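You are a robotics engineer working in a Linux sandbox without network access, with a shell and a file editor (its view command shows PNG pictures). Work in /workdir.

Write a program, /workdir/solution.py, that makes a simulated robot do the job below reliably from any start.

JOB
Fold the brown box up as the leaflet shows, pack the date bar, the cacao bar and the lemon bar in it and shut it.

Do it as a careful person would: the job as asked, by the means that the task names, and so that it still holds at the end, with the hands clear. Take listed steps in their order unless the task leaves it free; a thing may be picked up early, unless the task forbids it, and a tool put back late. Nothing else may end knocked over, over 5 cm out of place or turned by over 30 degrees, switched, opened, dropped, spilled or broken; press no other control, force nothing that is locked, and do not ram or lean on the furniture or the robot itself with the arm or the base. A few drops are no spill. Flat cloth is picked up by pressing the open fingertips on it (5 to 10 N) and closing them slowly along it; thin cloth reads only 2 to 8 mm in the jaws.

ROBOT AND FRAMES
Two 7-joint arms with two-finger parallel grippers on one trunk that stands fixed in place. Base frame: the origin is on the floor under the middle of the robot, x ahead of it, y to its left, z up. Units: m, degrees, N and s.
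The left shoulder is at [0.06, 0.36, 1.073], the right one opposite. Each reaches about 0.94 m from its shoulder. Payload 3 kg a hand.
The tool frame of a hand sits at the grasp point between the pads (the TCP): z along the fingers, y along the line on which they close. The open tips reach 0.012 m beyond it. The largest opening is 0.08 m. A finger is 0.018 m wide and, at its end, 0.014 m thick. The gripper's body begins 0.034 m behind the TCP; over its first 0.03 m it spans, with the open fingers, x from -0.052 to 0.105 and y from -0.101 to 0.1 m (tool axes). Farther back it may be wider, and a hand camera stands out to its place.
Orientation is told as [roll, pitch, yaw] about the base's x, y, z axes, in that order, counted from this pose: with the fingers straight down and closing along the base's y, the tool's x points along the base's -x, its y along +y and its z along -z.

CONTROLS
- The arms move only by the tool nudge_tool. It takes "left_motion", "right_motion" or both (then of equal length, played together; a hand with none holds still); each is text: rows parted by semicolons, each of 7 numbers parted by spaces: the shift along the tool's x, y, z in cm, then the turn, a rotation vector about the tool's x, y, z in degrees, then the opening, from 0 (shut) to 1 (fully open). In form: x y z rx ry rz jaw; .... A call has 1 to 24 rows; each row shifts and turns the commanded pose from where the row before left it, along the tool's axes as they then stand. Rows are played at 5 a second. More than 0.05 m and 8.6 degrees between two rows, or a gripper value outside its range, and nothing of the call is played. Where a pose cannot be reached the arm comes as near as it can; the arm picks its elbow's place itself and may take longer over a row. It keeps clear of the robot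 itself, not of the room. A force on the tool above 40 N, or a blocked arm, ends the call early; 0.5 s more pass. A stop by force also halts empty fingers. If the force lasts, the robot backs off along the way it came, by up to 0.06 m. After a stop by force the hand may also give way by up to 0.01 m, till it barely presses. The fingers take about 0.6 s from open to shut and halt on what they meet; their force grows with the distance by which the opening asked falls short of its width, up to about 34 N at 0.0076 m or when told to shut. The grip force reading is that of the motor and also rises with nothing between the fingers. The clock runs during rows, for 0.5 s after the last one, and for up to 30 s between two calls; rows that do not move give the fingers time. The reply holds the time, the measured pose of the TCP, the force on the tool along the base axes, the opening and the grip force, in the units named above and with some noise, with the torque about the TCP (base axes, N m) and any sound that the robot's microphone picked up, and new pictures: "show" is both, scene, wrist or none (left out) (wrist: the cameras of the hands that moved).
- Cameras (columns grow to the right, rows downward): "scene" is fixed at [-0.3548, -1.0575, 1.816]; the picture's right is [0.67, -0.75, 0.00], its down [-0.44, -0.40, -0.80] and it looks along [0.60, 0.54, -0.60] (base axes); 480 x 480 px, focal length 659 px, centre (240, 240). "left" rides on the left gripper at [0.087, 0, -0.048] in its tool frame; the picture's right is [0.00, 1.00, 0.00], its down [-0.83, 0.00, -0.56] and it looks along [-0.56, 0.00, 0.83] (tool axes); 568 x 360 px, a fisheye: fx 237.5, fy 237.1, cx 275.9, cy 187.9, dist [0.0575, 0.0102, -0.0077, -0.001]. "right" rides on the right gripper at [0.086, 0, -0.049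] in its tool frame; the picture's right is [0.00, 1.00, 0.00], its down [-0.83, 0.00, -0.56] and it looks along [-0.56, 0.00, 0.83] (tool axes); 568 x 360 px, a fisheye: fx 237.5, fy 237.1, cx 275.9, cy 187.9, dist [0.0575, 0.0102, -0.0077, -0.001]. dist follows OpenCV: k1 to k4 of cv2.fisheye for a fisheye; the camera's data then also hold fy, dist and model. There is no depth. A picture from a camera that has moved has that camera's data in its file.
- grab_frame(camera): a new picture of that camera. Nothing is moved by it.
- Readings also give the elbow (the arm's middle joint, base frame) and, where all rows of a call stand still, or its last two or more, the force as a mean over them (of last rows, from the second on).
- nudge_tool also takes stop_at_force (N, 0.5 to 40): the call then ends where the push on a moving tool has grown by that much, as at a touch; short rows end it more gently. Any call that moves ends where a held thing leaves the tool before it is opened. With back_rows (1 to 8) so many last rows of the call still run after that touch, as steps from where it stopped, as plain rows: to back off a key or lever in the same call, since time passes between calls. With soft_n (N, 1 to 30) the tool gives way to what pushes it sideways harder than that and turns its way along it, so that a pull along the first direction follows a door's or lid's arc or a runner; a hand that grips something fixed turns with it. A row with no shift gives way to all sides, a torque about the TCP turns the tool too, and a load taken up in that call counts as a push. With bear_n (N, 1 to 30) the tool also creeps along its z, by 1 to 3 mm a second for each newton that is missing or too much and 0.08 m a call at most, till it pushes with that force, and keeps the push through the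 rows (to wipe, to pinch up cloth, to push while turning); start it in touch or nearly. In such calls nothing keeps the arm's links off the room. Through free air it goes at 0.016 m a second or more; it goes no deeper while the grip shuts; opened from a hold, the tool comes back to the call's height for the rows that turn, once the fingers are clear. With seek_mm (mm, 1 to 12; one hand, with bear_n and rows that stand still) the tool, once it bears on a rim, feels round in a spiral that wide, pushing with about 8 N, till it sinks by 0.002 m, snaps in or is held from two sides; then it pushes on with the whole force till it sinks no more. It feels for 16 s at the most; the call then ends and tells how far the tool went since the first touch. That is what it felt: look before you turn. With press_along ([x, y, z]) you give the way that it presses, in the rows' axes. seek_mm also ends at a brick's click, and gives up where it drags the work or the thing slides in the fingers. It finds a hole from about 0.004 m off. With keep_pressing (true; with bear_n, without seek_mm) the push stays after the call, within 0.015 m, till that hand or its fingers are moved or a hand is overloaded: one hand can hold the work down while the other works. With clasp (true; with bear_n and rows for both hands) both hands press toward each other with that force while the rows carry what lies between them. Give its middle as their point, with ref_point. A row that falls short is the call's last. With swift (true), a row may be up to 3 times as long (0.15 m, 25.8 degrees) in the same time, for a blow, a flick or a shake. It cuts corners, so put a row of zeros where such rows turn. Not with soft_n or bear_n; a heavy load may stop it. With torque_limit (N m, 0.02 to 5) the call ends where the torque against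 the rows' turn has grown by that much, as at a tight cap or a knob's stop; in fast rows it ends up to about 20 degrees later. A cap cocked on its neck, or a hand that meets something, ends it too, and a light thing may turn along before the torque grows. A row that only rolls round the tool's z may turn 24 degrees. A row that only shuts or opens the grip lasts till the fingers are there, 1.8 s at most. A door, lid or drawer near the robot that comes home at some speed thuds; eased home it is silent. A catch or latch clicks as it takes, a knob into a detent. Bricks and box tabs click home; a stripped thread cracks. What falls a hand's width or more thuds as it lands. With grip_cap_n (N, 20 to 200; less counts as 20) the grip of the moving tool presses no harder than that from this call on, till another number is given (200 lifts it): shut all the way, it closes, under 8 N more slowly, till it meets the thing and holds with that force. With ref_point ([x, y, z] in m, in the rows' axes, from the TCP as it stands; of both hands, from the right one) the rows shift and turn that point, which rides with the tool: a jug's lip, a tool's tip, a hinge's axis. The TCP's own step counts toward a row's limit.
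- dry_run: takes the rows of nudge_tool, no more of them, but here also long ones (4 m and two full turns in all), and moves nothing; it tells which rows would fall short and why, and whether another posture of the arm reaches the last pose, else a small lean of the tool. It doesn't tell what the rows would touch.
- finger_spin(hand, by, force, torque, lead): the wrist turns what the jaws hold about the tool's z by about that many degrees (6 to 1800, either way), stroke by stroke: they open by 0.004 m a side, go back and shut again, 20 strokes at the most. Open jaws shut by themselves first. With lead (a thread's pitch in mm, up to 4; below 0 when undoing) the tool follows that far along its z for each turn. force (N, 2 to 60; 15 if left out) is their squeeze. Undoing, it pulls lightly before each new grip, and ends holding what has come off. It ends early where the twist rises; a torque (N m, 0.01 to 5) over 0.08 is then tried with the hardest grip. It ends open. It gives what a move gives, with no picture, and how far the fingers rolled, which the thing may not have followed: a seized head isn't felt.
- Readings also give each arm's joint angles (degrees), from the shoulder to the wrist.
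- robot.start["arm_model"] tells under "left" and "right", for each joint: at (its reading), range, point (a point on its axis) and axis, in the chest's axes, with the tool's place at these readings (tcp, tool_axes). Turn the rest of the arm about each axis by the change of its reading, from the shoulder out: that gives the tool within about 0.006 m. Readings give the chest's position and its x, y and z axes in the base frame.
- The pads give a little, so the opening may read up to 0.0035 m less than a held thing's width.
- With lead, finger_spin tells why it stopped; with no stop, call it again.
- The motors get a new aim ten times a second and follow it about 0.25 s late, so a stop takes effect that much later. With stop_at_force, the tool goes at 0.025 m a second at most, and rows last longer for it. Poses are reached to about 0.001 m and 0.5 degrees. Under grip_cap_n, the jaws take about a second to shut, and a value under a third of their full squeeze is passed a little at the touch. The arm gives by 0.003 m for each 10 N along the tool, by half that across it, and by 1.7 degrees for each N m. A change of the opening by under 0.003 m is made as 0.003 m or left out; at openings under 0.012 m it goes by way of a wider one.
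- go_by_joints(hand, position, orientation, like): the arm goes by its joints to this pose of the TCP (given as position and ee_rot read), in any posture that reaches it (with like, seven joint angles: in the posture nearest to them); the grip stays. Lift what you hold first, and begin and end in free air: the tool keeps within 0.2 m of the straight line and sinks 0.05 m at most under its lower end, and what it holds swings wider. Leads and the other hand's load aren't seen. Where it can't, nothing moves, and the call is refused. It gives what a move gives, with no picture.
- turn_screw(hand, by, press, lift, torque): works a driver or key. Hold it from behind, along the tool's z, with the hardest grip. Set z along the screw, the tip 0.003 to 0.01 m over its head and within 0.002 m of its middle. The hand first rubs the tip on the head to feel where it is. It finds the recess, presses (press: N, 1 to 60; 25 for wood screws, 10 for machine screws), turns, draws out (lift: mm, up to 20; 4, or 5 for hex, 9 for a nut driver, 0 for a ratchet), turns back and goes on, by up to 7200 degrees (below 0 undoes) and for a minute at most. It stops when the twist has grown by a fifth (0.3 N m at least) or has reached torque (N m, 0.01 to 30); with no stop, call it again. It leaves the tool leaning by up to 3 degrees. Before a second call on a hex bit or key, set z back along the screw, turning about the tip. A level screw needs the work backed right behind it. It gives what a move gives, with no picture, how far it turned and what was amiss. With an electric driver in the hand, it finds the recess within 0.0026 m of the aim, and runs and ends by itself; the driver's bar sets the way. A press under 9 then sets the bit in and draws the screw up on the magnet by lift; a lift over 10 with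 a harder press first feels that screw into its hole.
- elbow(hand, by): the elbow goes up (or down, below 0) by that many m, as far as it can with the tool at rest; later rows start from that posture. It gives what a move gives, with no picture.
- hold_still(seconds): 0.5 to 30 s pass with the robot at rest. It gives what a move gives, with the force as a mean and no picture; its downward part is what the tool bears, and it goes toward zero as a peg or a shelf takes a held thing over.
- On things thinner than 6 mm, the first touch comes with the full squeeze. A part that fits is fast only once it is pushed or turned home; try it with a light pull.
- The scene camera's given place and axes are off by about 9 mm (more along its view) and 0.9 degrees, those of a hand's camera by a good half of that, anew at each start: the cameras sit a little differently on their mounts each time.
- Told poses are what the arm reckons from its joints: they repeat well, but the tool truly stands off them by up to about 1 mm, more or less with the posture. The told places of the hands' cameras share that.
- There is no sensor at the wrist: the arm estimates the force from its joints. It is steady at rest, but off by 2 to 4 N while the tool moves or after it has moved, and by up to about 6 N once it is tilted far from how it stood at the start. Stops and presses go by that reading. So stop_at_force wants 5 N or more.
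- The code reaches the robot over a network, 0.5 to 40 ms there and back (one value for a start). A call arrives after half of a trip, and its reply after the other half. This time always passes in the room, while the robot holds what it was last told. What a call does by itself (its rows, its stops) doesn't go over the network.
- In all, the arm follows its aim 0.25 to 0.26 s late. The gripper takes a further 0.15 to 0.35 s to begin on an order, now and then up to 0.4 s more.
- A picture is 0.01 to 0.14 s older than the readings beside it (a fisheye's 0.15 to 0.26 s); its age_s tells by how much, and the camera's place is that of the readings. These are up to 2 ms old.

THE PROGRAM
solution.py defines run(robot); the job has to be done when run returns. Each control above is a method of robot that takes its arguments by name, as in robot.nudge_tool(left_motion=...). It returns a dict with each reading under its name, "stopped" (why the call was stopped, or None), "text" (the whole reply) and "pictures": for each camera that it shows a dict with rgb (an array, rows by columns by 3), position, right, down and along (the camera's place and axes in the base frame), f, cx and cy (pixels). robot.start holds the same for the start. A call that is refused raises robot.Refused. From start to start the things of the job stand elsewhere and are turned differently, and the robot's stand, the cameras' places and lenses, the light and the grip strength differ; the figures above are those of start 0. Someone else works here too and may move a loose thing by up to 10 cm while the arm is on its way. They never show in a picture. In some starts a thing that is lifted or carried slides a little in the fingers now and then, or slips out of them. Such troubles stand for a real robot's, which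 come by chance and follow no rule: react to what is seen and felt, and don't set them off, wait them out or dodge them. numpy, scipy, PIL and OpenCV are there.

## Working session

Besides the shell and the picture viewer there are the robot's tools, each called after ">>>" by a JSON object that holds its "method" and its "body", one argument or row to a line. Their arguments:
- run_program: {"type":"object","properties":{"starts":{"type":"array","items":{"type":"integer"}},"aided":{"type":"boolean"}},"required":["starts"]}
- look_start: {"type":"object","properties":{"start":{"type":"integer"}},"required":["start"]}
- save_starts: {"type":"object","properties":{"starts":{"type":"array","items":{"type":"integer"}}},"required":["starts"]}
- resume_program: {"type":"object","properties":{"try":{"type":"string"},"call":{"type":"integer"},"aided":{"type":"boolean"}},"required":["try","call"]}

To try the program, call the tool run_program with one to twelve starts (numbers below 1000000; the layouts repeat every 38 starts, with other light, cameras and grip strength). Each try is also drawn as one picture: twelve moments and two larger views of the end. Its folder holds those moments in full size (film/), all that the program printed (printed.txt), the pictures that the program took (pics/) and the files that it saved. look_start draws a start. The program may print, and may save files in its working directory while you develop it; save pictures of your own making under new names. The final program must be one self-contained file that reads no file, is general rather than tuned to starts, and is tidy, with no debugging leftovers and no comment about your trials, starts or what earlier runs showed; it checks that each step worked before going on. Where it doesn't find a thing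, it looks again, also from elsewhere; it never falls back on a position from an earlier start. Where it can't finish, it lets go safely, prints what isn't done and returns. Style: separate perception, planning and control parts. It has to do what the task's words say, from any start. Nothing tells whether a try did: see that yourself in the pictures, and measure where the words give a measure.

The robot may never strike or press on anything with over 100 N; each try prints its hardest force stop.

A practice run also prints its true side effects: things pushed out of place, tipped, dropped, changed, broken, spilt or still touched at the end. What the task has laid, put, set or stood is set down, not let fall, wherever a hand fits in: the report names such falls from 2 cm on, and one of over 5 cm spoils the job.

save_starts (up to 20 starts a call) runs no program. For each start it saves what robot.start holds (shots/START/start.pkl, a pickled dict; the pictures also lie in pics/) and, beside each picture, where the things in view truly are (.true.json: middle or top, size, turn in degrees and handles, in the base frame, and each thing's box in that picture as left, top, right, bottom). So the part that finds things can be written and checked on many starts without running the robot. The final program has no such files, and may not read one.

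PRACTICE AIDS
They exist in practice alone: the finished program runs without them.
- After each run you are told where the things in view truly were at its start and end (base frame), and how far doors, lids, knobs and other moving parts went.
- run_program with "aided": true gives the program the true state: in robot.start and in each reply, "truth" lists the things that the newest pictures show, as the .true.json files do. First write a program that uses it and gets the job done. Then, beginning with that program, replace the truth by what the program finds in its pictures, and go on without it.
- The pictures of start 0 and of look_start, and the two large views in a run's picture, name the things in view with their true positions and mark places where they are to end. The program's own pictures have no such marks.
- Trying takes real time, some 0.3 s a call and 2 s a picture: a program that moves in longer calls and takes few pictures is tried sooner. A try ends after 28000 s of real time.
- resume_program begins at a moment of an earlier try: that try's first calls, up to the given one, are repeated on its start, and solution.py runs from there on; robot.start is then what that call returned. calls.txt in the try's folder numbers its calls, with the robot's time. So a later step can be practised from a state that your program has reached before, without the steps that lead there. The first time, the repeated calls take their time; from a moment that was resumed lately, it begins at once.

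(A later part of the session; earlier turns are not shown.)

```bash
cd /workdir; cat dev/src/a_base.py dev/src/c_plan.py
```

```text
"""Fold a roll-end mailer box, pack three bars in it and shut it."""
import re
from itertools import islice, product

import cv2
import numpy as np
from scipy.spatial.transform import Rotation

# Lengths are in mm and angles in degrees throughout; heights count from the table top.
# Box frame: origin under the middle of the base, +y toward the lid, +x toward the right side.
HANDS = ("left", "right")
TABLE_Z = 740.0
DOWN = np.diag([-1.0, 1.0, -1.0])
CARD = 3.0
SIDE_X, SIDE_L = 81.5, 43.5
EAR_Y = 68.3
WALL_Y, WALL_L, TOP_L, INNER_L = 71.5, 43.5, 6.5, 40.5
BACK_L, LID_L = 43.1, 132.8
WING_X, WING_L = 77.0, 36.0
FLAP_Y, FLAP_L = 247.4, 35.6
SIDES = {1: "right", -1: "left"}
BAR_W, BAR_L, BAR_H, WRAPPER_L = 34.0, 95.0, 19.0, 55.0
BAR_NAMES = ("date", "cacao", "lemon")


class Trouble(Exception):
    """A step that cannot be carried out."""


class Halt(Trouble):
    """A motion that had to be broken off."""


def unit(angle):
    return np.array([np.cos(np.radians(angle)), np.sin(np.radians(angle))])


def wrap(angle, centre=0.0, period=360.0):
    return (angle - centre + period / 2) % period - period / 2 + centre


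def turn(vector):
    return Rotation.from_rotvec(vector, degrees=True).as_matrix()


def other(hand):
    return "left" if hand == "right" else "right"


class Place:
    """A pose on the table."""

    def __init__(self, x, y, yaw):
        self.xy = np.array([x, y], float)
        self.yaw = float(yaw)
        self.axes = turn([0, 0, yaw])

    def world(self, points):
        points = np.asarray(points, float)
        n = points.shape[-1]
        return points @ self.axes[:n, :n].T + np.append(self.xy, 0)[:n]

    def local(self, points):
        points = np.asarray(points, float)
        n = points.shape[-1]
        return (points - np.append(self.xy, 0)[:n]) @ self.axes[:n, :n]


ROOM = Place(0, 0, 0)


# ------------------------------------------------------------------ planning
# A waypoint is [x, y, z of the TCP, yaw, lean about x, lean about y, opening].
YAW_MIDDLE = {"left": -85.0, "right": 65.0}
LEFT_SHOULDER = np.array([60.0, 360.0, 333.0])
TIP = (0, 0, 12)
CAMERA = (87, 0, -48)
INNER_CORNER = (-8.5, 0, 11.5)
OUTER_CORNER = (7.5, 0, 12)
PRESS = 9.0
ALOFT = 195.0
ROLL_X = -18.0
BAR_OPEN, BAR_SHUT = 50.0, 28.2
BAR_LIFTS = (24.0, 52.5)
PORCH = (0, -170)
CLUTTER_H = 158.0
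MARGINS = (4, 1, -3)


def attitude(way):
    return turn([way[4], way[5], 0]) @ turn([0, 0, way[3]]) @ DOWN


def waypoint(hand, place, at, facing, lean=0.0, toward=None, jaw=0.0, part=TIP):
    """Put `part` of the tool at `at`, the camera side facing one way and the wrist leaning another."""
    yaw = wrap(place.yaw + facing - 180, YAW_MIDDLE[hand])
    tilt = lean * unit(place.yaw + (facing if toward is None else toward) + 90)
    way = np.array([0, 0, 0, yaw, *tilt, jaw], float)
    way[:3] = place.world(at) - attitude(way) @ part
    return way


def raised(way, by):
    return way + [0, 0, by, 0, 0, 0, 0]


def shifted(way, place, by):
    return way + np.r_[place.axes @ by, np.zeros(4)]


def with_jaw(way, jaw):
    return np.append(way[:6], jaw)


def subdivide(start, path, step, spin):
    """Waypoints through the path that lie no more than a step and a spin apart."""
    ways = []
    for goal in path:
        change = goal - start
        n = int(np.ceil(max(np.linalg.norm(change[:3]) / step, 1.05 * np.linalg.norm(change[3:6]) / spin, 1e-3)))
        ways += [with_jaw(start + change * (i + 1) / n, goal[6]) for i in range(n)]
        start = goal
    return ways


def overlook(hand, at, facing, lean=22.0, height=290.0):
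    """The hand's camera above a point; the more the wrist leans away from it, the more steeply it looks down."""
    return waypoint(hand, ROOM, (min(at[0], 630), at[1], height), facing, lean, facing + 180, 56, CAMERA)


def vantages(shift):
    """Three poses from which the left hand sees the table beside the box."""
    return [overlook("left", np.add(at, shift), facing, lean, 330)
            for at, facing, lean in (((570, 0), 195, 0), ((590, 150), 170, 0), ((630, 80), 180, -14))]


def nearest_bar(scene, depth=np.inf):
    """How far to the right the loose bars reach that lie within `depth` of the table's edge."""
    corners = [bar_block(bar) for name, bar in scene.bars.items() if name in scene.loose]
    return min([points[:, 1].min() for points in corners if points[:, 0].min() < scene.edge + depth], default=0.0)


def lane(scene):
    """The y at which the box can be worked on clear of the bars."""
    return min(-200.0, nearest_bar(scene) - 150, nearest_bar(scene, 160) - 200)


def near_side(box):
    """The side of the flat box that faces the robot, and the spot along it at which to lift it."""
    side = 1 if box.axes[0, 0] < 0 else -1
    return side, side * np.interp(wrap(box.yaw, 0, 180), [-30, 0, 20], [10, -35, -48])


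def station(scene, name):
    """Where the box has to lie for a step, so that the panel in question overhangs the table's edge."""
    edge, y = scene.edge, lane(scene)
    square = 180 * round(scene.box.yaw / 180)
    flat = Place(0, 0, np.clip(scene.box.yaw, square - 30, square + 30))
    side, along = near_side(flat)
    rim, room = flat.world((side * 119, along)), 190 if side > 0 else 300
    return {
        "side": Place(edge - 36 - rim[0], min(-200, nearest_bar(scene) - room), flat.yaw),
        "front": Place(min(edge + 6, 530), y, 270),
        "roll": Place(edge + 98, min(-188, nearest_bar(scene) - 135), 165),
        "lid": Place(edge + 180, y, 90),
        "pack": Place(min(edge + 78, 603), min(-145, nearest_bar(scene, 220) - 115), 163),
    }[name]


def outcomes_of(crease, *bends):
    """The bends at which a crease may come to rest, the wanted one first."""
    return [{crease: bend} for bend in bends]


def hold_down(hand, box, at, facing, lean, skew=0.0):
    """Shut fingers bearing on flat card."""
    toward = facing + np.degrees(np.arctan2(skew, lean))
    corner = (7.5, -13 * np.sign(skew), 12)
    return waypoint(hand, box, (*at, CARD - PRESS), facing, np.hypot(lean, skew), toward, part=corner)


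def ease_down(hold):
    return [raised(hold, z) for z in np.arange(PRESS + 3, -1, -3)]


def fold_path(hand, box, hinge, outward, length, stop, end_lean, skew=0.0):
    """Get under an overhanging panel, carry it round and crease it flat on its parent."""
    def way(uz, lean):
        at = hinge + uz[0] * unit(outward)
        toward = outward + np.degrees(np.arctan2(skew, lean))
        corner = (-8.5, -13 * np.sign(skew), 11.5)
        return waypoint(hand, box, (*at, uz[1]), outward, np.hypot(lean, skew), toward, part=corner)

    def face(angle, radius, push=0.0):
        return radius * unit(angle) + (CARD / 2 - push) * unit(angle - 90) + [0, CARD / 2]

    ramp = 30.0
    below = 12 * unit(270 - ramp)
    enter = [way((length + 9, 15), ramp), way((length + 9, -15), ramp), way((length - 5, -15), ramp)]
    lift = [way(face(a, length) + below, ramp) for a in range(0, 61, 12)]
    over = []
    for a in np.linspace(60, stop, round((stop - 60) / 15) + 1)[1:]:
        share = (a - 60) / (stop - 60)
        radius = length + np.interp(a, [120, 180], [-12, 2] if length > 40 else [-11, 8])
        push = np.interp(a, [60, 135, 165, 180], [1, 4, 3, 4] if length > 40 else [1, 4, 2, -3])
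        over.append(way(face(a, radius, push), ramp + (end_lean - ramp) * share))
    if stop > 90:
        leave = [face(a, length - 8) for a in (150, 120, 90) if a < stop] + [(length - 2, length + 12)]
    else:
        leave = [face(55, length - 8), (length, length / 2), (length + 5, length)]
    return enter, lift, over, [way(uz, end_lean) for uz in leave]


def astride(hand, box, side, at, lean, jaw, back=0.0, spin=0.0):
    """Jaws across a side wall that leans outward, ready for a spin; `at` is (inward, along the box, up the wall)."""
    facing = wrap(box.yaw + 90 + spin / 2, 235, 180) - box.yaw - spin / 2
    point = turn([0, side * lean, 0]) @ [-side * at[0], at[1], at[2]] + [side * SIDE_X, 0, CARD / 2]
    return waypoint(hand, box, point, facing, np.hypot(lean, back), np.degrees(np.arctan2(back, side * lean)), jaw)


def ear_path(hand, box, side, end):
    """Sweep an ear round with one finger, then pinch it flat on the side wall."""
    def way(inward, along, lean, jaw=44.0, up=22.0):
        return astride(hand, box, side, (inward, end * (EAR_Y - along), up), lean, jaw)

    enter = [way(-68, -38, 6, up=60), way(-68, -38, 6, up=24)]
    sweep = [way(*p) for p in ((-34, -40, 8), (-15, -32, 11), (-3, -15, 14), (1, 5, 14), (1, 24, 14))]
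    pinch = [way(1, 24, 14, 0)] * 4
    leave = [way(1, 24, 14)] * 3 + [way(3, 0, 14), way(3, -22, 14), way(3, -22, 14, up=60)]
    return enter, sweep, pinch, leave


def slide_path(grip, box, route):
    """The waypoints of a hand that takes the box along the route."""
    path, last = [], box
    for goal in route:
        n = int(max(abs(goal.yaw - last.yaw) / 7.5, np.linalg.norm(goal.xy - last.xy) / 15)) + 1
        for share in np.arange(1, n + 1) / n:
            place = Place(*(last.xy + (goal.xy - last.xy) * share), last.yaw + (goal.yaw - last.yaw) * share)
            spin = place.yaw - box.yaw
            tilt = turn([0, 0, spin])[:2, :2] @ grip[4:6]
            path.append(np.r_[place.world(box.local(grip[:3])), grip[3] + spin, tilt, grip[6]])
        last = goal
    return path


def side_grip(hand, box, side, end, lean=18.0, jaw=50.0, up=20.0):
    """A hold on a side wall near one end, the wrist leaning out past that end."""
    return astride(hand, box, side, (0, end * 42, up), lean, jaw, end * 12)


def roll_path(box, creased):
    """Push the front wall upright, turn the inner wall over its top and fork it down inside.

    A wall that is already creased at its top stands less high, so the fingers then pass lower.
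    """
    jaw = 31.0
    inward = np.sign(attitude(waypoint("left", box, (0, 0, 0), 0))[:, 1] @ box.axes[:, 1])

    def way(uz, lean, across, opening=jaw):
        height = min(uz[1], 0.3 * uz[1] + 38.5) if creased else uz[1]
        return waypoint("left", box, (ROLL_X, -WALL_Y - uz[0], height), 0, lean, -90, opening, (0, inward * across, 12))

    back = jaw / 2 + 13.5
    enter = way((102, 37), 10, back)
    lift = [way(uz, lean, back) for uz, lean in (((84, 38), 12), ((72, 44), 17), ((58, 56), 27))]
    lift += [way(uz, 32, back) for uz in ((44, 66), (30, 73), (15, 77), (1, 78))]
    over = [way(uz, lean, back) for uz, lean in (((-14, 77), 32), ((-26, 73), 32), ((-36, 65), 31), ((-42, 54), 30))]
    over.append(way((0.5, 30), 25, -jaw / 2))
    down = [way((0.5, z), lean, -jaw / 2) for z, lean in ((27, 18), (23, 9), (19, 0), (7, 0))]
    pinch = way((-TOP_L / 2, 8), 0, 0, 0)
    return enter, lift, over, down, pinch


def lid_face(hinge, angle, radius):
    """A point of the lid's outer face, behind and above the foot of the back wall."""
    return np.array([0, CARD / 2 + hinge]) + radius * unit(angle) + CARD / 2 * unit(angle - 90)


def back_path(box, x, start):
    """Get under the end of the lid and bring it upright together with the back wall."""
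    def way(uz):
        return waypoint("right", box, (x, WALL_Y + uz[0], uz[1]), 90, 30, part=INNER_CORNER)

    length, below = BACK_L + LID_L, 14 * unit(240)
    first = lid_face(0, start, length) + below
    enter = [way((length + 24, 60)), way((length + 24, 30)), way((length + 14, first[1])), way(first)]
    lift = [way(lid_face(0, a, length) + below) for a in np.linspace(start, 55, 6)]
    lift += [way(lid_face(0, a, length - 16)) for a in (65, 77, 90)]
    leave = [way(lid_face(0, a, length - 16)) for a in (75, 60)]
    leave += [way(lid_face(0, a, length) + below) for a in (45, 30, 20)]
    return enter, lift, leave + [way((length + 20, 60))]


def on_lid(box, at, lean, across):
    """The right hand, open along the box, with a point of its front finger at `at` (behind the back wall, up)."""
    facing, jaw = 0, 57.0
    ahead = -np.sign(attitude(waypoint("right", box, (0, 0, 0), facing))[:, 1] @ box.axes[:, 1])
    part = (0, ahead * (jaw / 2 + across), 12)
    return waypoint("right", box, (0, WALL_Y + at[0], at[1]), facing, lean, 90, jaw, part)


def lid_path(box, start):
    """Raise the back wall by the end of the lid, then bring the lid over till the rear finger backs the wall."""
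    length, below = BACK_L + LID_L, 10 * unit(261)
    first = lid_face(0, start, length) + below
    enter = [on_lid(box, first + step, 30, 13) for step in ((22, 25), (22, 0), (8, 0))]
    lift = [on_lid(box, lid_face(0, a, length) + below, 30, 13) for a in np.linspace(start, 60, 4)]
    lift += [on_lid(box, lid_face(0, a, length - 16), 30, 13) for a in (70, 80, 90)]
    lift += [on_lid(box, lid_face(BACK_L, 180 - gape, radius), 32, 13) for gape, radius in ((75, 104), (60, 88))]
    lower = [on_lid(box, lid_face(BACK_L, 180 - gape, radius), 34, 13)
             for gape, radius in ((48, 72), (40, 65), (33, 63))]
    return enter, lift, lower + [over_lid(box, a) for a in (27, 22)]


def over_lid(box, gape, push=2.5):
    """One finger on the nearly shut lid, the other behind the back wall."""
    lean, radius = (np.interp(gape, [0, 10, 22, 27], v) for v in ([15, 25, 34, 34], [53, 52, 51.5, 51]))
    return raised(on_lid(box, lid_face(BACK_L, 180 - gape, radius), lean, 0), -push)


def at_flap(box, gape, bend, radius=20.0):
    """The left hand on the flap while that is bent by `bend` on a lid that stands open by `gape`."""
    angle = 180 - gape + bend
    y, z = [WALL_Y, CARD / 2 + BACK_L] + LID_L * unit(180 - gape) + radius * unit(angle) + CARD / 2 * unit(angle - 90)
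    return waypoint("left", box, (0, y, z), 270, 22, part=INNER_CORNER)


def on_front(box):
    """The left hand bearing on the top of the front wall."""
    return waypoint("left", box, (0, -69, 46.5 - PRESS + 3), 270, 34, part=OUTER_CORNER)


def hand_points(jaw):
    """Points on the hand that face the table, in the tool's axes."""
    fingers = [(x, side * (jaw / 2 + y), z) for side in SIDES for x in (-9, 0, 9)
               for y, z in ((0, 12), (7, 12), (14, 12), (20, -4), (26, -22))]
    body = [(side * x, y, z) for side in SIDES for y in range(-100, 101, 10) for x, z in ((18, -31), (31, -85))]
    camera = [(x, side * 17, -44) for side in SIDES for x in range(-55, 116, 10)]
    wrist = [(*55 * unit(angle), z) for angle in range(0, 360, 20) for z in (-100, -160)]
    return np.array(fingers + body + camera + wrist)


def wrist_joint(way):
    """The middle of the left arm's wrist joint in this pose, and its axis, which points to the forearm's side."""
    along = attitude(way)[:, 2]
    arm = way[:3] - 207 * along - LEFT_SHOULDER
    across = arm - (arm @ along) * along
    across /= np.linalg.norm(across)
    return way[:3] - 207 * along - 88 * across, np.cross(across, along)


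def within_reach(way, spare):
    """Whether the left arm can take this pose without stretching or twisting to its ends."""
    arm = wrist_joint(way)[0] - LEFT_SHOULDER
    twist = way[3] + 180 - np.degrees(np.arctan2(arm[1], arm[0]))
    return np.linalg.norm(arm) < 708 - spare and spare - 5 < twist < 275 - spare


class Relief:
    """How high things stand around one bar, each taken to be wider than it is by a margin."""

    def __init__(self, scene, name, margin):
        self.chart, self.margin = scene.chart, margin
        self.heights = CLUTTER_H * (self.chart.distance(scene.clutter) < 6 + margin)
        bars = [bar_block(bar) for key, bar in scene.bars.items() if key != name]
        for solid in bars + plates(scene.box, scene.bends):
            self.heights = np.maximum(self.heights, self.chart.paint([solid], max(margin, 1)) * (solid[:, 2].max() + 1))

    def overlap(self, points):
        return np.sum(points[..., 2] < self.chart.read(self.heights, points))

    def admits(self, path):
        """Whether the left hand can go along the path, which keeps one attitude and opening."""
        if not all(within_reach(way, self.margin) for way in path):
            return False
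        points = hand_points(path[0][6]) @ attitude(path[0]).T
        middle, axis = wrist_joint(path[0])
        housing = middle - path[0][:3] + np.outer(np.arange(-50, 131, 20), axis) - [0, 0, 48]
        points = np.vstack([points, housing])
        return not any(self.overlap(way[:3] + points) for way in [path[0], *subdivide(path[0], path[1:], 12, 8)])


def pick_path(relief, bar, box):
    """A grasp across the bar and a low way from there to the front of the box, or None."""
    for lift in BAR_LIFTS:
        for facing in wrap(bar.yaw + 90, 110, 180) + np.array([0, 180]):
            grasp = waypoint("left", ROOM, (*bar.xy, 5), facing, jaw=BAR_OPEN)
            porch = waypoint("left", ROOM, (*box.world(PORCH), 5 + lift), facing, jaw=BAR_OPEN)
            path = [grasp, raised(grasp, lift), porch]
            load, route = bar_points(bar) - grasp[:3], subdivide(path[1], [porch], 12, 8)
            if relief.admits(path) and not any(relief.overlap(way[:3] + load) for way in route):
                return path
    return None


def bar_points(bar):
    return bar.world([(x, y, 0) for x in np.linspace(-BAR_W, BAR_W, 5) / 2 for y in np.linspace(-BAR_L, BAR_L, 11) / 2])


def presses(bar):
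    """Poses in which the lowest corner of a fingertip bears on the bar's top, the surest first."""
    spots = [(0, 0)] + [(x, y) for x in (0, -9, 9) for y in (-31, 31)]
    choices = product((0, 70), spots, (12, 20, 28, 35, 41), range(90, 271, 18), range(-30, 270, 15))
    for jaw, at, lean, toward, facing in choices:
        way = waypoint("left", ROOM, bar.world((*at, BAR_H - 3)), facing, lean, toward, jaw, (0, 0, 0))
        corners = np.array([(x, side * (jaw / 2 + 13), 12) for x in (-8, 8) for side in SIDES]) @ attitude(way).T
        yield shifted(way, ROOM, -corners[corners[:, 2].argmin()])


def free_spots(scene, name, margin):
    """The shifts, the shortest first, that slide a bar freely to where it can be grasped."""
    bar, tight, wide = scene.bars[name], Relief(scene, name, margin), Relief(scene, name, margin + 8)
    shifts = Chart((-300, -300), (300, 300), 15.0).points.reshape(-1, 3)
    points = bar_points(bar)
    for shift in shifts[np.argsort(np.linalg.norm(shifts, axis=1))[1:]]:
        spot = Place(*bar.xy + shift[:2], bar.yaw)
        if spot.xy[0] < scene.edge + 55 or wide.overlap(points + shift):
            continue
        rubs = max(tight.overlap(points + shift * share) for share in np.linspace(0, 1, 12)) > tight.overlap(points)
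        if not rubs and pick_path(wide, spot, scene.box):
            yield shift


def pull_path(scene, name, margin):
    """A way to draw a bar by its top to where it can be grasped: the first pose and the shift, or None."""
    relief = Relief(scene, name, margin)
    shifts = list(islice(free_spots(scene, name, margin), 40))
    for press in presses(scene.bars[name]):
        if relief.admits([press, raised(press, 60)]):
            for shift in shifts:
                if relief.admits([press, shifted(press, ROOM, shift)]):
                    return press, shift
    return None


def next_move(scene):
    """The first loose bar that can be got at, and either the path that takes it or the pull that frees it.

    A bar that lies askew in the box has to be put right before any other.
    """
    inside = np.abs(scene.box.local(scene.bars[scene.loose[0]].xy)).max() < SIDE_X
    for margin, name in product(MARGINS, scene.loose[:1] if inside else scene.loose):
        pick = pick_path(Relief(scene, name, MARGINS[0]), scene.bars[name], scene.box)
        pull = None if pick else pull_path(scene, name, margin)
        if pick or pull:
            return name, pick, pull
    raise Trouble("the %s bar cannot be reached" % scene.loose[0])


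def in_box(box, x, jaw, lift=0.0):
    """The left hand at the height at which it sets a bar on the box's floor."""
    return waypoint("left", box, (x, 2, CARD + 5.5 + lift), 270, jaw=jaw)


def berth(scene, name):
    """Where across the box a bar lies, or None unless it lies lengthwise within it."""
    bar = scene.bars[name]
    x, y = scene.box.local(bar.xy)
    return x if abs(x) < 66 and abs(y) < 24 and abs(wrap(bar.yaw - scene.box.yaw, 0, 180)) < 15 else None
```

```bash
cd /workdir; cat dev/src/b_see.py
```

```text
# ---------------------------------------------------------------- perception
def blank():
    """Each panel's parent, a point and the direction of its hinge, and its outline when flat."""
    def strip(half, start, stop, end_half=None):
        return [(-half, start), (half, start), (end_half or half, stop), (-(end_half or half), stop)]

    top, inner, lid = WALL_Y + WALL_L, WALL_Y + WALL_L + TOP_L, WALL_Y + BACK_L
    panels = {
        "base": (None, (0, 0), (1, 0), strip(SIDE_X, -WALL_Y, WALL_Y)),
        "front wall": ("base", (0, -WALL_Y), (-1, 0), strip(SIDE_X, -WALL_Y, -top)),
        "wall top": ("front wall", (0, -top), (-1, 0), strip(78.5, -top, -inner)),
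        "inner wall": ("wall top", (0, -inner), (-1, 0), strip(78.5, -inner, -inner - INNER_L, 75.5)),
        "back wall": ("base", (0, WALL_Y), (1, 0), strip(SIDE_X, WALL_Y, lid)),
        "lid": ("back wall", (0, lid), (1, 0), strip(WING_X, lid, FLAP_Y)),
        "flap": ("lid", (0, FLAP_Y), (1, 0), strip(73, FLAP_Y, FLAP_Y + FLAP_L, 61)),
    }
    for side, name in SIDES.items():
        def mirrored(outline, end=1):
            return [(side * x, end * y) for x, y in outline]

        rim = SIDE_X + SIDE_L
        outline = [(SIDE_X, -EAR_Y), (rim, -EAR_Y), (rim, EAR_Y), (SIDE_X, EAR_Y)]
        panels[name + " side"] = (("base", (side * SIDE_X, 0), (0, -side), mirrored(outline)))
        for end, reach in ((-1, 123), (1, 118)):
            outline = [(84.7, EAR_Y), (123, EAR_Y), (123, reach - 20), (113, reach), (84.7, reach)]
            panels[ear_name(side, end)] = (name + " side", (0, end * EAR_Y), (end, 0), mirrored(outline, end))
        outline = [(WING_X, 121), (86, 123.5), (95, 131), (105, 145), (113, 159), (113, 228), (WING_X, 240)]
        panels[name + " wing"] = ("lid", (side * WING_X, 0), (0, -side), mirrored(outline))
    return panels


def ear_name(side, end):
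    return "%s %s ear" % (SIDES[side], "back" if end > 0 else "front")


def slab(outline, low, high):
    return np.array([(x, y, z) for z in (low, high) for x, y in outline], float)


PANELS = {name: (parent, np.append(pivot, 0), np.append(axis, 0), slab(outline, -CARD / 2, CARD / 2))
          for name, (parent, pivot, axis, outline) in blank().items()}


def plates(place, bends):
    """The corners of every panel of a box at that place with its creases bent so."""
    frames, corners = {None: (place.axes, np.append(place.xy, CARD / 2))}, []
    for name, (parent, pivot, axis, shape) in PANELS.items():
        axes, origin = frames[parent]
        if bends.get(name):
            bend = turn(bends[name] * axis)
            axes, origin = axes @ bend, origin + axes @ (pivot - bend @ pivot)
        frames[name] = axes, origin
        corners.append(shape @ axes.T + origin)
    return corners


def block(place, half_width, half_length, low, high):
    return place.world(slab(list(product((-half_width, half_width), (-half_length, half_length))), low, high))


def bar_block(place):
    return block(place, BAR_W / 2, BAR_L / 2, 0, BAR_H)


class Chart:
    """A grid of square cells on the table; x runs along its columns and y along its rows."""

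    def __init__(self, low, high, cell):
        self.low, self.cell = np.array(low, float), cell
        x, y = np.meshgrid(*(np.arange(a, b + cell / 2, cell) for a, b in zip(low, high)))
        self.points = np.dstack([x, y, 0 * x])

    def paint(self, shapes, grow=0.0):
        """The cells that the hulls of the given sets of points cover."""
        image = np.zeros(self.points.shape[:2], np.uint8)
        for shape in shapes:
            cells = np.clip((shape[:, :2] - self.low) / self.cell, -2000, 2000)
            cv2.fillConvexPoly(image, cv2.convexHull(np.round(cells * 16).astype(np.int32)), 1, shift=4)
        return self.distance(image) <= grow if grow else image > 0

    def distance(self, marked):
        return cv2.distanceTransform((marked == 0).astype(np.uint8), cv2.DIST_L2, 5) * self.cell

    def read(self, image, points):
        cells = np.round((points[..., :2] - self.low) / self.cell).astype(int)
        return image[np.clip(cells[..., 1], 0, image.shape[0] - 1), np.clip(cells[..., 0], 0, image.shape[1] - 1)]


class View:
    """One picture of a hand's fisheye camera."""

    def __init__(self, picture, mount):
        self.focal = np.array([picture["f"], picture["fy"]])
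        self.centre = np.array([picture["cx"], picture["cy"]])
        self.angles = np.linspace(0, 1.45, 300)
        self.radii = self.angles * np.polyval([*picture["dist"][::-1], 1], self.angles ** 2)
        self.told_position = np.array(picture["position"]) * 1000 - [0, 0, TABLE_Z]
        self.told_axes = np.array([picture[key] for key in ("right", "down", "along")])
        self.remount(mount)
        self.rgb = picture["rgb"].astype(np.float32)
        logs = np.log(cv2.GaussianBlur(self.rgb, (0, 0), 0.9) + 2)
        self.white = logs.min(axis=2)
        self.tint = logs[..., :2] - logs[..., 1:]
        spots = (np.dstack(np.meshgrid(*map(np.arange, self.white.shape[::-1]))) - self.centre) / self.focal
        # The rim of the lens and the part with the hand's own fingers tell nothing.
        self.valid = ((np.linalg.norm(spots, axis=2) < 1.15) & (spots[..., 1] < 0.23)).astype(np.float32)
        self.evidence = {}

    def remount(self, error):
        """Allow for a camera that sits shifted and turned on its mount."""
        self.position = self.told_position + error[:3] @ self.told_axes
        self.axes = turn(error[3:]) @ self.told_axes

    def classify(self, card_tint):
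        """Score every pixel from -1 to 1 for each kind of surface, by its tint against that of the card."""
        red, yellow = np.moveaxis(self.tint - card_tint, 2, 0)
        hue = red - 0.3 * yellow
        lit = self.rgb[..., 0] / (np.percentile(self.rgb[..., 0], 90) + 1)
        bright = self.rgb.max(axis=2) > 248
        glare = bright & (self.rgb.min(axis=2) > 170)
        table = np.min([(-0.035 - hue) / 0.02, (hue + 0.15) / 0.02, (0.1 - yellow) / 0.05], axis=0)
        margins = {
            "card": [(0.045 - hue) / 0.02, (hue + 0.042) / 0.02, (yellow + 0.1) / 0.05, (0.5 - yellow) / 0.05,
                     (lit - 0.13) / 0.03],
            "table": [np.maximum(glare, table)],
            "date": [(red - 0.5 * yellow - 0.14) / 0.12],
            "cacao": [(-red - yellow - 0.52) / 0.15, 1 - 2 * glare],
            "lemon": [(yellow - 0.12) / 0.15, (-0.025 - hue) / 0.04, np.maximum(bright, (red + 0.1) / 0.05)],
        }
        for kind, margin in margins.items():
            self.evidence[kind] = (np.clip(np.min(margin, axis=0), -1, 1) * self.valid).astype(np.float32)

    def pixels(self, points):
        seen = (points - self.position) @ self.axes.T
        off = np.linalg.norm(seen[..., :2], axis=-1, keepdims=True) + 1e-9
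        radius = np.interp(np.arctan2(off, seen[..., 2:]), self.angles, self.radii, right=9)
        return self.centre + self.focal * radius * seen[..., :2] / off

    def rays(self, pixels):
        """Lines of sight in the camera's own axes."""
        spots = (pixels - self.centre) / self.focal
        off = np.linalg.norm(spots, axis=-1, keepdims=True) + 1e-9
        angle = np.interp(off, self.radii, self.angles)
        return np.concatenate([np.sin(angle) * spots / off, np.cos(angle)], axis=-1)

    def cast(self, points):
        """Where the lines of sight through the points meet the table's plane."""
        sight = points - self.position
        return self.position - sight * self.position[2] / np.minimum(sight[..., 2:], -1e-3)

    def sample(self, image, points):
        return remap(image, self.pixels(points))


def remap(image, pixels):
    return cv2.remap(image, pixels.astype(np.float32), None, cv2.INTER_LINEAR)


def best_match(layers, chart, templates, centre, spread):
    """Slide sets of templates over charted layers; gives the best score near the centre, its place and its key."""
    best = (-np.inf, None, None)
    near = np.abs(chart.points[..., :2] - centre).max(axis=2) <= spread
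    for key, kernels in templates:
        scores = sum(cv2.filter2D(layer, -1, kernel.astype(np.float32), borderType=cv2.BORDER_CONSTANT)
                     for layer, kernel in zip(layers, kernels))
        cell = np.unravel_index(np.where(near, scores, -np.inf).argmax(), scores.shape)
        if scores[cell] > best[0]:
            best = (scores[cell], chart.points[cell][:2], key)
    return best


def rough_box(view, guess, bends, yaws, spread):
    """The place within `spread` of the guess where the box's outline covers the card best."""
    cell, size = 5.0, 360.0
    chart = Chart(guess.xy - size - spread, guess.xy + size + spread, cell)
    frame = Chart(guess.xy - size, guess.xy + size, cell)

    def template(yaw):
        inside = frame.paint(map(view.cast, plates(Place(*guess.xy, yaw), bends)))
        return yaw, [2.0 * inside - (frame.distance(inside) < 20)]

    card = view.sample(view.evidence["card"], chart.points)
    _, xy, yaw = best_match([card], chart, map(template, yaws), guess.xy, spread)
    return Place(*xy, yaw)


def best_shape(view, place, shapes):
    """The set of bends that covers the card best; the first one where the picture hardly tells."""
    chart = Chart(place.xy - 380, place.xy + 380, 2.0)
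    card = view.sample(view.evidence["card"], chart.points)
    areas = [card[chart.paint(map(view.cast, plates(place, bends)))].sum() * chart.cell ** 2 for bends in shapes]
    areas[0] += 150
    debug("areas", np.round(np.array(areas) - areas[0])) #dbg
    return shapes[np.argmax(areas)]


def trace(view, solids, reach):
    """Follow the outline of the solids and find the card's border within `reach` pixels of it.

    Gives the numbers of the corners between which each find lies, the lines of sight to the finds,
    and how many points of the outline were in view.
    """
    flat = view.cast(np.vstack(solids))
    firsts = np.cumsum([0] + [len(solid) for solid in solids])
    hulls = [a + cv2.convexHull(flat[a:b, :2].astype(np.float32), returnPoints=False)[:, 0]
             for a, b in zip(firsts, firsts[1:])]
    ends, spots, normals, borders = [], [], [], []
    for hull in hulls:
        lines = []
        for a, b in zip(hull, np.roll(hull, -1)):
            length = np.linalg.norm(flat[b] - flat[a]) + 1e-9
            normal = np.cross(flat[b] - flat[a], [0, 0, 1]) / length
            lines.append([*normal[:2], -normal @ flat[a]])
            for offset in np.arange(3, min(length, 400) - 3, 4):
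                ends.append((a, b))
                spots.append(flat[a] + (flat[b] - flat[a]) * offset / length)
                normals.append(normal)
        borders.append(np.array(lines))
    ends, spots, normals = map(np.array, (ends, spots, normals))
    beyond = spots[:, None] + normals[:, None] * np.array([[0.3], [4.0], [8.0]])
    bare = np.all([(beyond[..., :2] @ lines[:, :2].T + lines[:, 2]).max(axis=2).min(axis=1) > 0
                   for lines in borders], axis=0)
    ends, spots, normals = ends[bare], spots[bare], normals[bare]

    at = view.pixels(spots)
    along = view.pixels(spots + np.cross([0, 0, 1], normals)) - at
    outward = along[:, ::-1] * [1, -1] / (np.linalg.norm(along, axis=1, keepdims=True) + 1e-9)
    outward *= np.sign(np.sum(outward * (view.pixels(spots + normals) - at), axis=1, keepdims=True))
    steps = np.arange(-reach - 4, reach + 4.25, 0.5)
    tracks = at[:, None] + steps[:, None] * outward[:, None]
    seen = remap(view.valid, tracks).min(axis=1) > 0.99
    drop = cv2.filter2D(remap(view.evidence["card"], tracks), -1, np.sign(np.arange(7.0, -8, -1))[None] / 14)[:, 8:-8]
    rough = steps[8:-8][(drop - 0.015 * np.abs(steps[8:-8])).argmax(axis=1)]
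    slope = np.linalg.norm(cv2.filter2D(remap(view.rgb, tracks), -1, np.array([[-1.0, -1, 0, 1, 1]])), axis=2)
    weights = (slope * (np.abs(steps - rough[:, None]) < 2.3)) ** 4 + 1e-9
    found = at + outward * (weights @ steps / weights.sum(axis=1))[:, None]
    good = seen & (drop.max(axis=1) > 0.45)
    return ends[good], view.rays(found[good]), seen.sum()


def fit_box(views, place, bends, mounts=()):
    """Fit the box's place and bends to its outline in the views.

    `mounts` lists groups of views of one camera each, whose mount is then fitted too. Gives the place,
    the bends, the mounts and, for each view, the share of the outline that lies on the card's border.
    """
    names = [name for name in PANELS if name != "base"]
    prior = np.r_[place.xy, place.yaw, [bends.get(name, 0.0) for name in names], np.zeros(6 * len(mounts))]
    creases = [6.0 if bends.get(name) else 0.7 for name in names]
    play = np.r_[100, 100, 30, creases, [4, 4, 7, 0.5, 0.5, 0.5] * len(mounts)]

    def unpack(values):
        errors = values[3 + len(names):].reshape(-1, 6)
        for group, error in zip(mounts, errors):
            for view in group:
                view.remount(error)
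        return Place(*values[:3]), dict(zip(names, values[3:])), errors

    def misses(values, traces):
        corners = np.vstack(plates(*unpack(values)[:2]))
        for view, (ends, rays, _) in zip(views, traces):
            normals = np.cross(corners[ends[:, 0]] - view.position, corners[ends[:, 1]] - view.position)
            yield view.focal[0] * np.sum(normals * (rays @ view.axes), axis=1) / np.linalg.norm(normals, axis=1)

    values = prior
    for reach in (16, 9, 5, 3, 2) if mounts else (12, 7, 3, 2):
        solids = plates(*unpack(values)[:2])
        traces = [trace(view, solids, reach) for view in views]
        for _ in range(2):
            miss = np.concatenate([*misses(values, traces)])
            nudged = [np.concatenate([*misses(values + 1e-3 * row, traces)]) for row in np.diag(play)]
            slopes = (np.array(nudged) - miss).T / 1e-3
            change = np.zeros(len(values))
            for _ in range(8):
                weights = 0.5 / (1 + ((miss + slopes @ change) / (reach / 4)) ** 2)
                normal = slopes.T @ (weights[:, None] * slopes) + np.eye(len(values))
                change = -np.linalg.solve(normal, slopes.T @ (weights * miss) + (values - prior) / play)
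            values = values + change * play
    shares = [np.sum(np.abs(miss) < 1.2) / max(count, 100)
              for miss, (_, _, count) in zip(misses(values, traces), traces)]
    return (*unpack(values), shares)


def typical_tint(view, points, saturated=False):
    """The median tint at those points; with `saturated`, of the more deeply coloured kind among them."""
    tints = view.sample(view.tint, points)[view.sample(view.valid, points) > 0.99]
    if saturated and len(tints):
        depth = tints.sum(axis=1)
        tints = tints[depth >= np.mean(np.percentile(depth, [15, 85]))]
    return np.median(tints, axis=0) if len(tints) else np.zeros(2)


def table_edge(views):
    """How far ahead the table begins, or None."""
    chart = Chart((380, -450), (680, 450), 1.0)
    votes = 0
    for view in views:
        table, card = (view.sample(view.evidence[kind], chart.points) for kind in ("table", "card"))
        kinds = (table > 0) - 1.0 * (np.maximum(table, card) < -0.3)
        rise = cv2.filter2D(kinds, -1, np.sign(np.arange(-15.0, 16))[None] / 30)
        votes = votes + np.sum(rise.clip(0) ** 3, axis=0)
    debug("edge votes", votes.max().round()) #dbg
    return chart.points[0, votes.argmax(), 0] if votes.max() > 40 else None


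def match_bar(view, name, guess, cell, yaws):
    """The score and the place near the guess of a bar, which has a white label in a wrapper of its colour."""
    chart, frame = (Chart(guess.xy - size, guess.xy + size, cell) for size in (130, 90))

    def template(yaw):
        bar = Place(*guess.xy, guess.yaw + yaw)
        body, wrapper, label = (frame.paint([view.cast(corners)]) for corners in (
            bar_block(bar), block(bar, BAR_W / 2, WRAPPER_L / 2, 0, BAR_H), block(bar, 12, 23, BAR_H, BAR_H)))
        around = (frame.distance(body) < 7) & ~body
        rim, rest, label, around = (part / part.sum() for part in (wrapper & ~label, body & ~label, label, around))
        return bar.yaw, [rim - (label + around) / 2, 0.7 * (label - rim), 0.3 * (around - rest)]

    images = view.evidence[name].clip(0), view.white, view.evidence["table"].clip(0)
    layers = [view.sample(image, chart.points) for image in images]
    score, xy, yaw = best_match(layers, chart, map(template, yaws), guess.xy, 36)
    return score, Place(*xy, yaw)


def bar_candidates(view, name, edge):
    """The score and the place of each thing in the view that looks like the bar with that wrapper."""
    def colour_at(points, kind=name):
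        return view.sample(view.evidence[kind].clip(0), points + [0, 0, BAR_H])

    chart = Chart((edge, -350), (1020, 400), 2.5)
    colour = cv2.GaussianBlur(colour_at(chart.points), (0, 0), 7)
    for _ in range(4):
        seed = chart.points[np.unravel_index(colour.argmax(), colour.shape)]
        if colour.max() < 0.025:
            break
        colour[np.linalg.norm(chart.points - seed, axis=2) < 55] = 0
        _, place = match_bar(view, name, Place(*seed[:2], 0), 2.5, range(0, 180, 10))
        score, place = match_bar(view, name, place, 1.0, np.arange(-9, 9.1, 1.5))
        wrapper = place.world(Chart((-19, -22), (19, 22), 1.0).points)
        shares = {kind: colour_at(wrapper, kind).mean() for kind in BAR_NAMES}
        whole = view.sample(view.valid, bar_block(place)[None]).min() > 0.99
        if whole and score > 0.5: debug(name[0], round(float(score), 2), round(float(shares[name]), 2), place) #dbg
        if whole and score > 0.7 and shares[name] > 0.06 and max(shares, key=shares.get) == name:
            yield score, place


def bare_table(view, chart):
    """The cells where the view shows plain table top."""
    grey = cv2.GaussianBlur(view.white, (0, 0), 0.8)
    sharp = np.hypot(*np.gradient(grey)) > 0.035
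    plain = (view.evidence["table"] > 0) & (cv2.dilate(sharp.astype(np.uint8), np.ones((3, 3))) == 0)
    return view.sample(plain.astype(np.float32), chart.points) > 0.5


class Scene:
    """What the cameras have told of the table so far."""

    def __init__(self):
        self.mounts = {hand: np.zeros(6) for hand in HANDS}
        self.tints = {}
        self.box = None
        self.bends = {}
        self.fitted = {}
        self.edge = None
        self.bars = {}
        self.loose = list(BAR_NAMES)
        self.chart = Chart((400, -450), (1100, 450), 3.0)
        self.clutter = None

    def view(self, hand, picture):
        view = View(picture, self.mounts[hand])
        if hand in self.tints:
            view.classify(self.tints[hand])
        return view

    def find_blank(self, view):
        """Find the flat box in a view of the right hand, taking it for the deepest colour on the table ahead."""
        ahead = view.position[:2] + (230, 0)
        region = Chart(ahead - (120, 200), ahead + (130, 200), 5).points
        self.tints["right"] = typical_tint(view, region, saturated=True)
        view.classify(self.tints["right"])
        self.box = Place(*ahead, 0)
        return self.find_box(view, near=False, least=0.5)

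    def calibrate(self, views):
        """Fit both cameras' colours and mounts to views of the flat box, and find the table's edge."""
        card = self.box.world(Chart((-60, -130), (60, 220), 5).points)
        for hand, group in views.items():
            self.tints[hand] = np.median([typical_tint(view, card) for view in group], axis=0)
            for view in group:
                view.classify(self.tints[hand])
        groups = [views[hand] for hand in HANDS]
        every = sum(groups, [])
        box, _, mounts, shares = fit_box(every, self.box, {}, groups)
        self.edge = table_edge(every)
        debug("CAL", np.round(shares, 2), np.round(mounts, 1).tolist(), box, self.edge) #dbg
        if min(shares) < 0.6 or self.edge is None:
            return False
        self.box, self.mounts = box, dict(zip(HANDS, mounts))
        return True

    def find_box(self, view, outcomes=({},), near=True, least=0.72):
        """Find the box, and which of the outcomes (changes to its bends) has come about."""
        shapes = [{**self.bends, **outcome} for outcome in outcomes]
        searches = [(np.arange(-30, 31, 5), 130)] * near + [(np.arange(-180, 180, 6), 260)]
        for turns, spread in searches:
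            for shape in shapes:
                place = rough_box(view, self.box, shape, self.box.yaw + turns, spread)
                place = rough_box(view, place, shape, place.yaw + np.arange(-4, 5, 2), 25)
                place = fit_box([view], place, shape)[0]
                bends = best_shape(view, place, shapes)
                place, fitted, _, (share,) = fit_box([view], place, bends)
                debug("share %.2f" % share) #dbg
                if share > least:
                    self.box, self.bends, self.fitted = place, bends, fitted
                    return True
        return False

    def shows(self, outcome):
        return all(self.bends.get(name) == bend and self.fitted[name] > bend - 9 for name, bend in outcome.items())

    def find_bar(self, views, name):
        candidates = [found for view in views for found in bar_candidates(view, name, self.edge)]
        if candidates:
            self.bars[name] = max(candidates, key=lambda found: found[0])[1]
        return bool(candidates)

    def chart_clutter(self, views):
        """Mark all that none of the views shows to be bare table, a bar, or the box with its shadow."""
        chart, bars = self.chart, [bar_block(bar) for bar in self.bars.values()]
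        free = (chart.points[..., 0] < self.edge + 12) | chart.paint(plates(self.box, self.bends), 60)
        for view in views:
            free |= bare_table(view, chart) | chart.paint(map(view.cast, bars + plates(self.box, self.bends)), 10)
        marked = cv2.morphologyEx((~free).astype(np.uint8), cv2.MORPH_OPEN, np.ones((2, 2)))
        _, labels, stats, _ = cv2.connectedComponentsWithStats(marked)
        marked[stats[labels, cv2.CC_STAT_AREA] < 25] = 0
        self.clutter = chart.distance(chart.distance(marked) > 36) > 36
```

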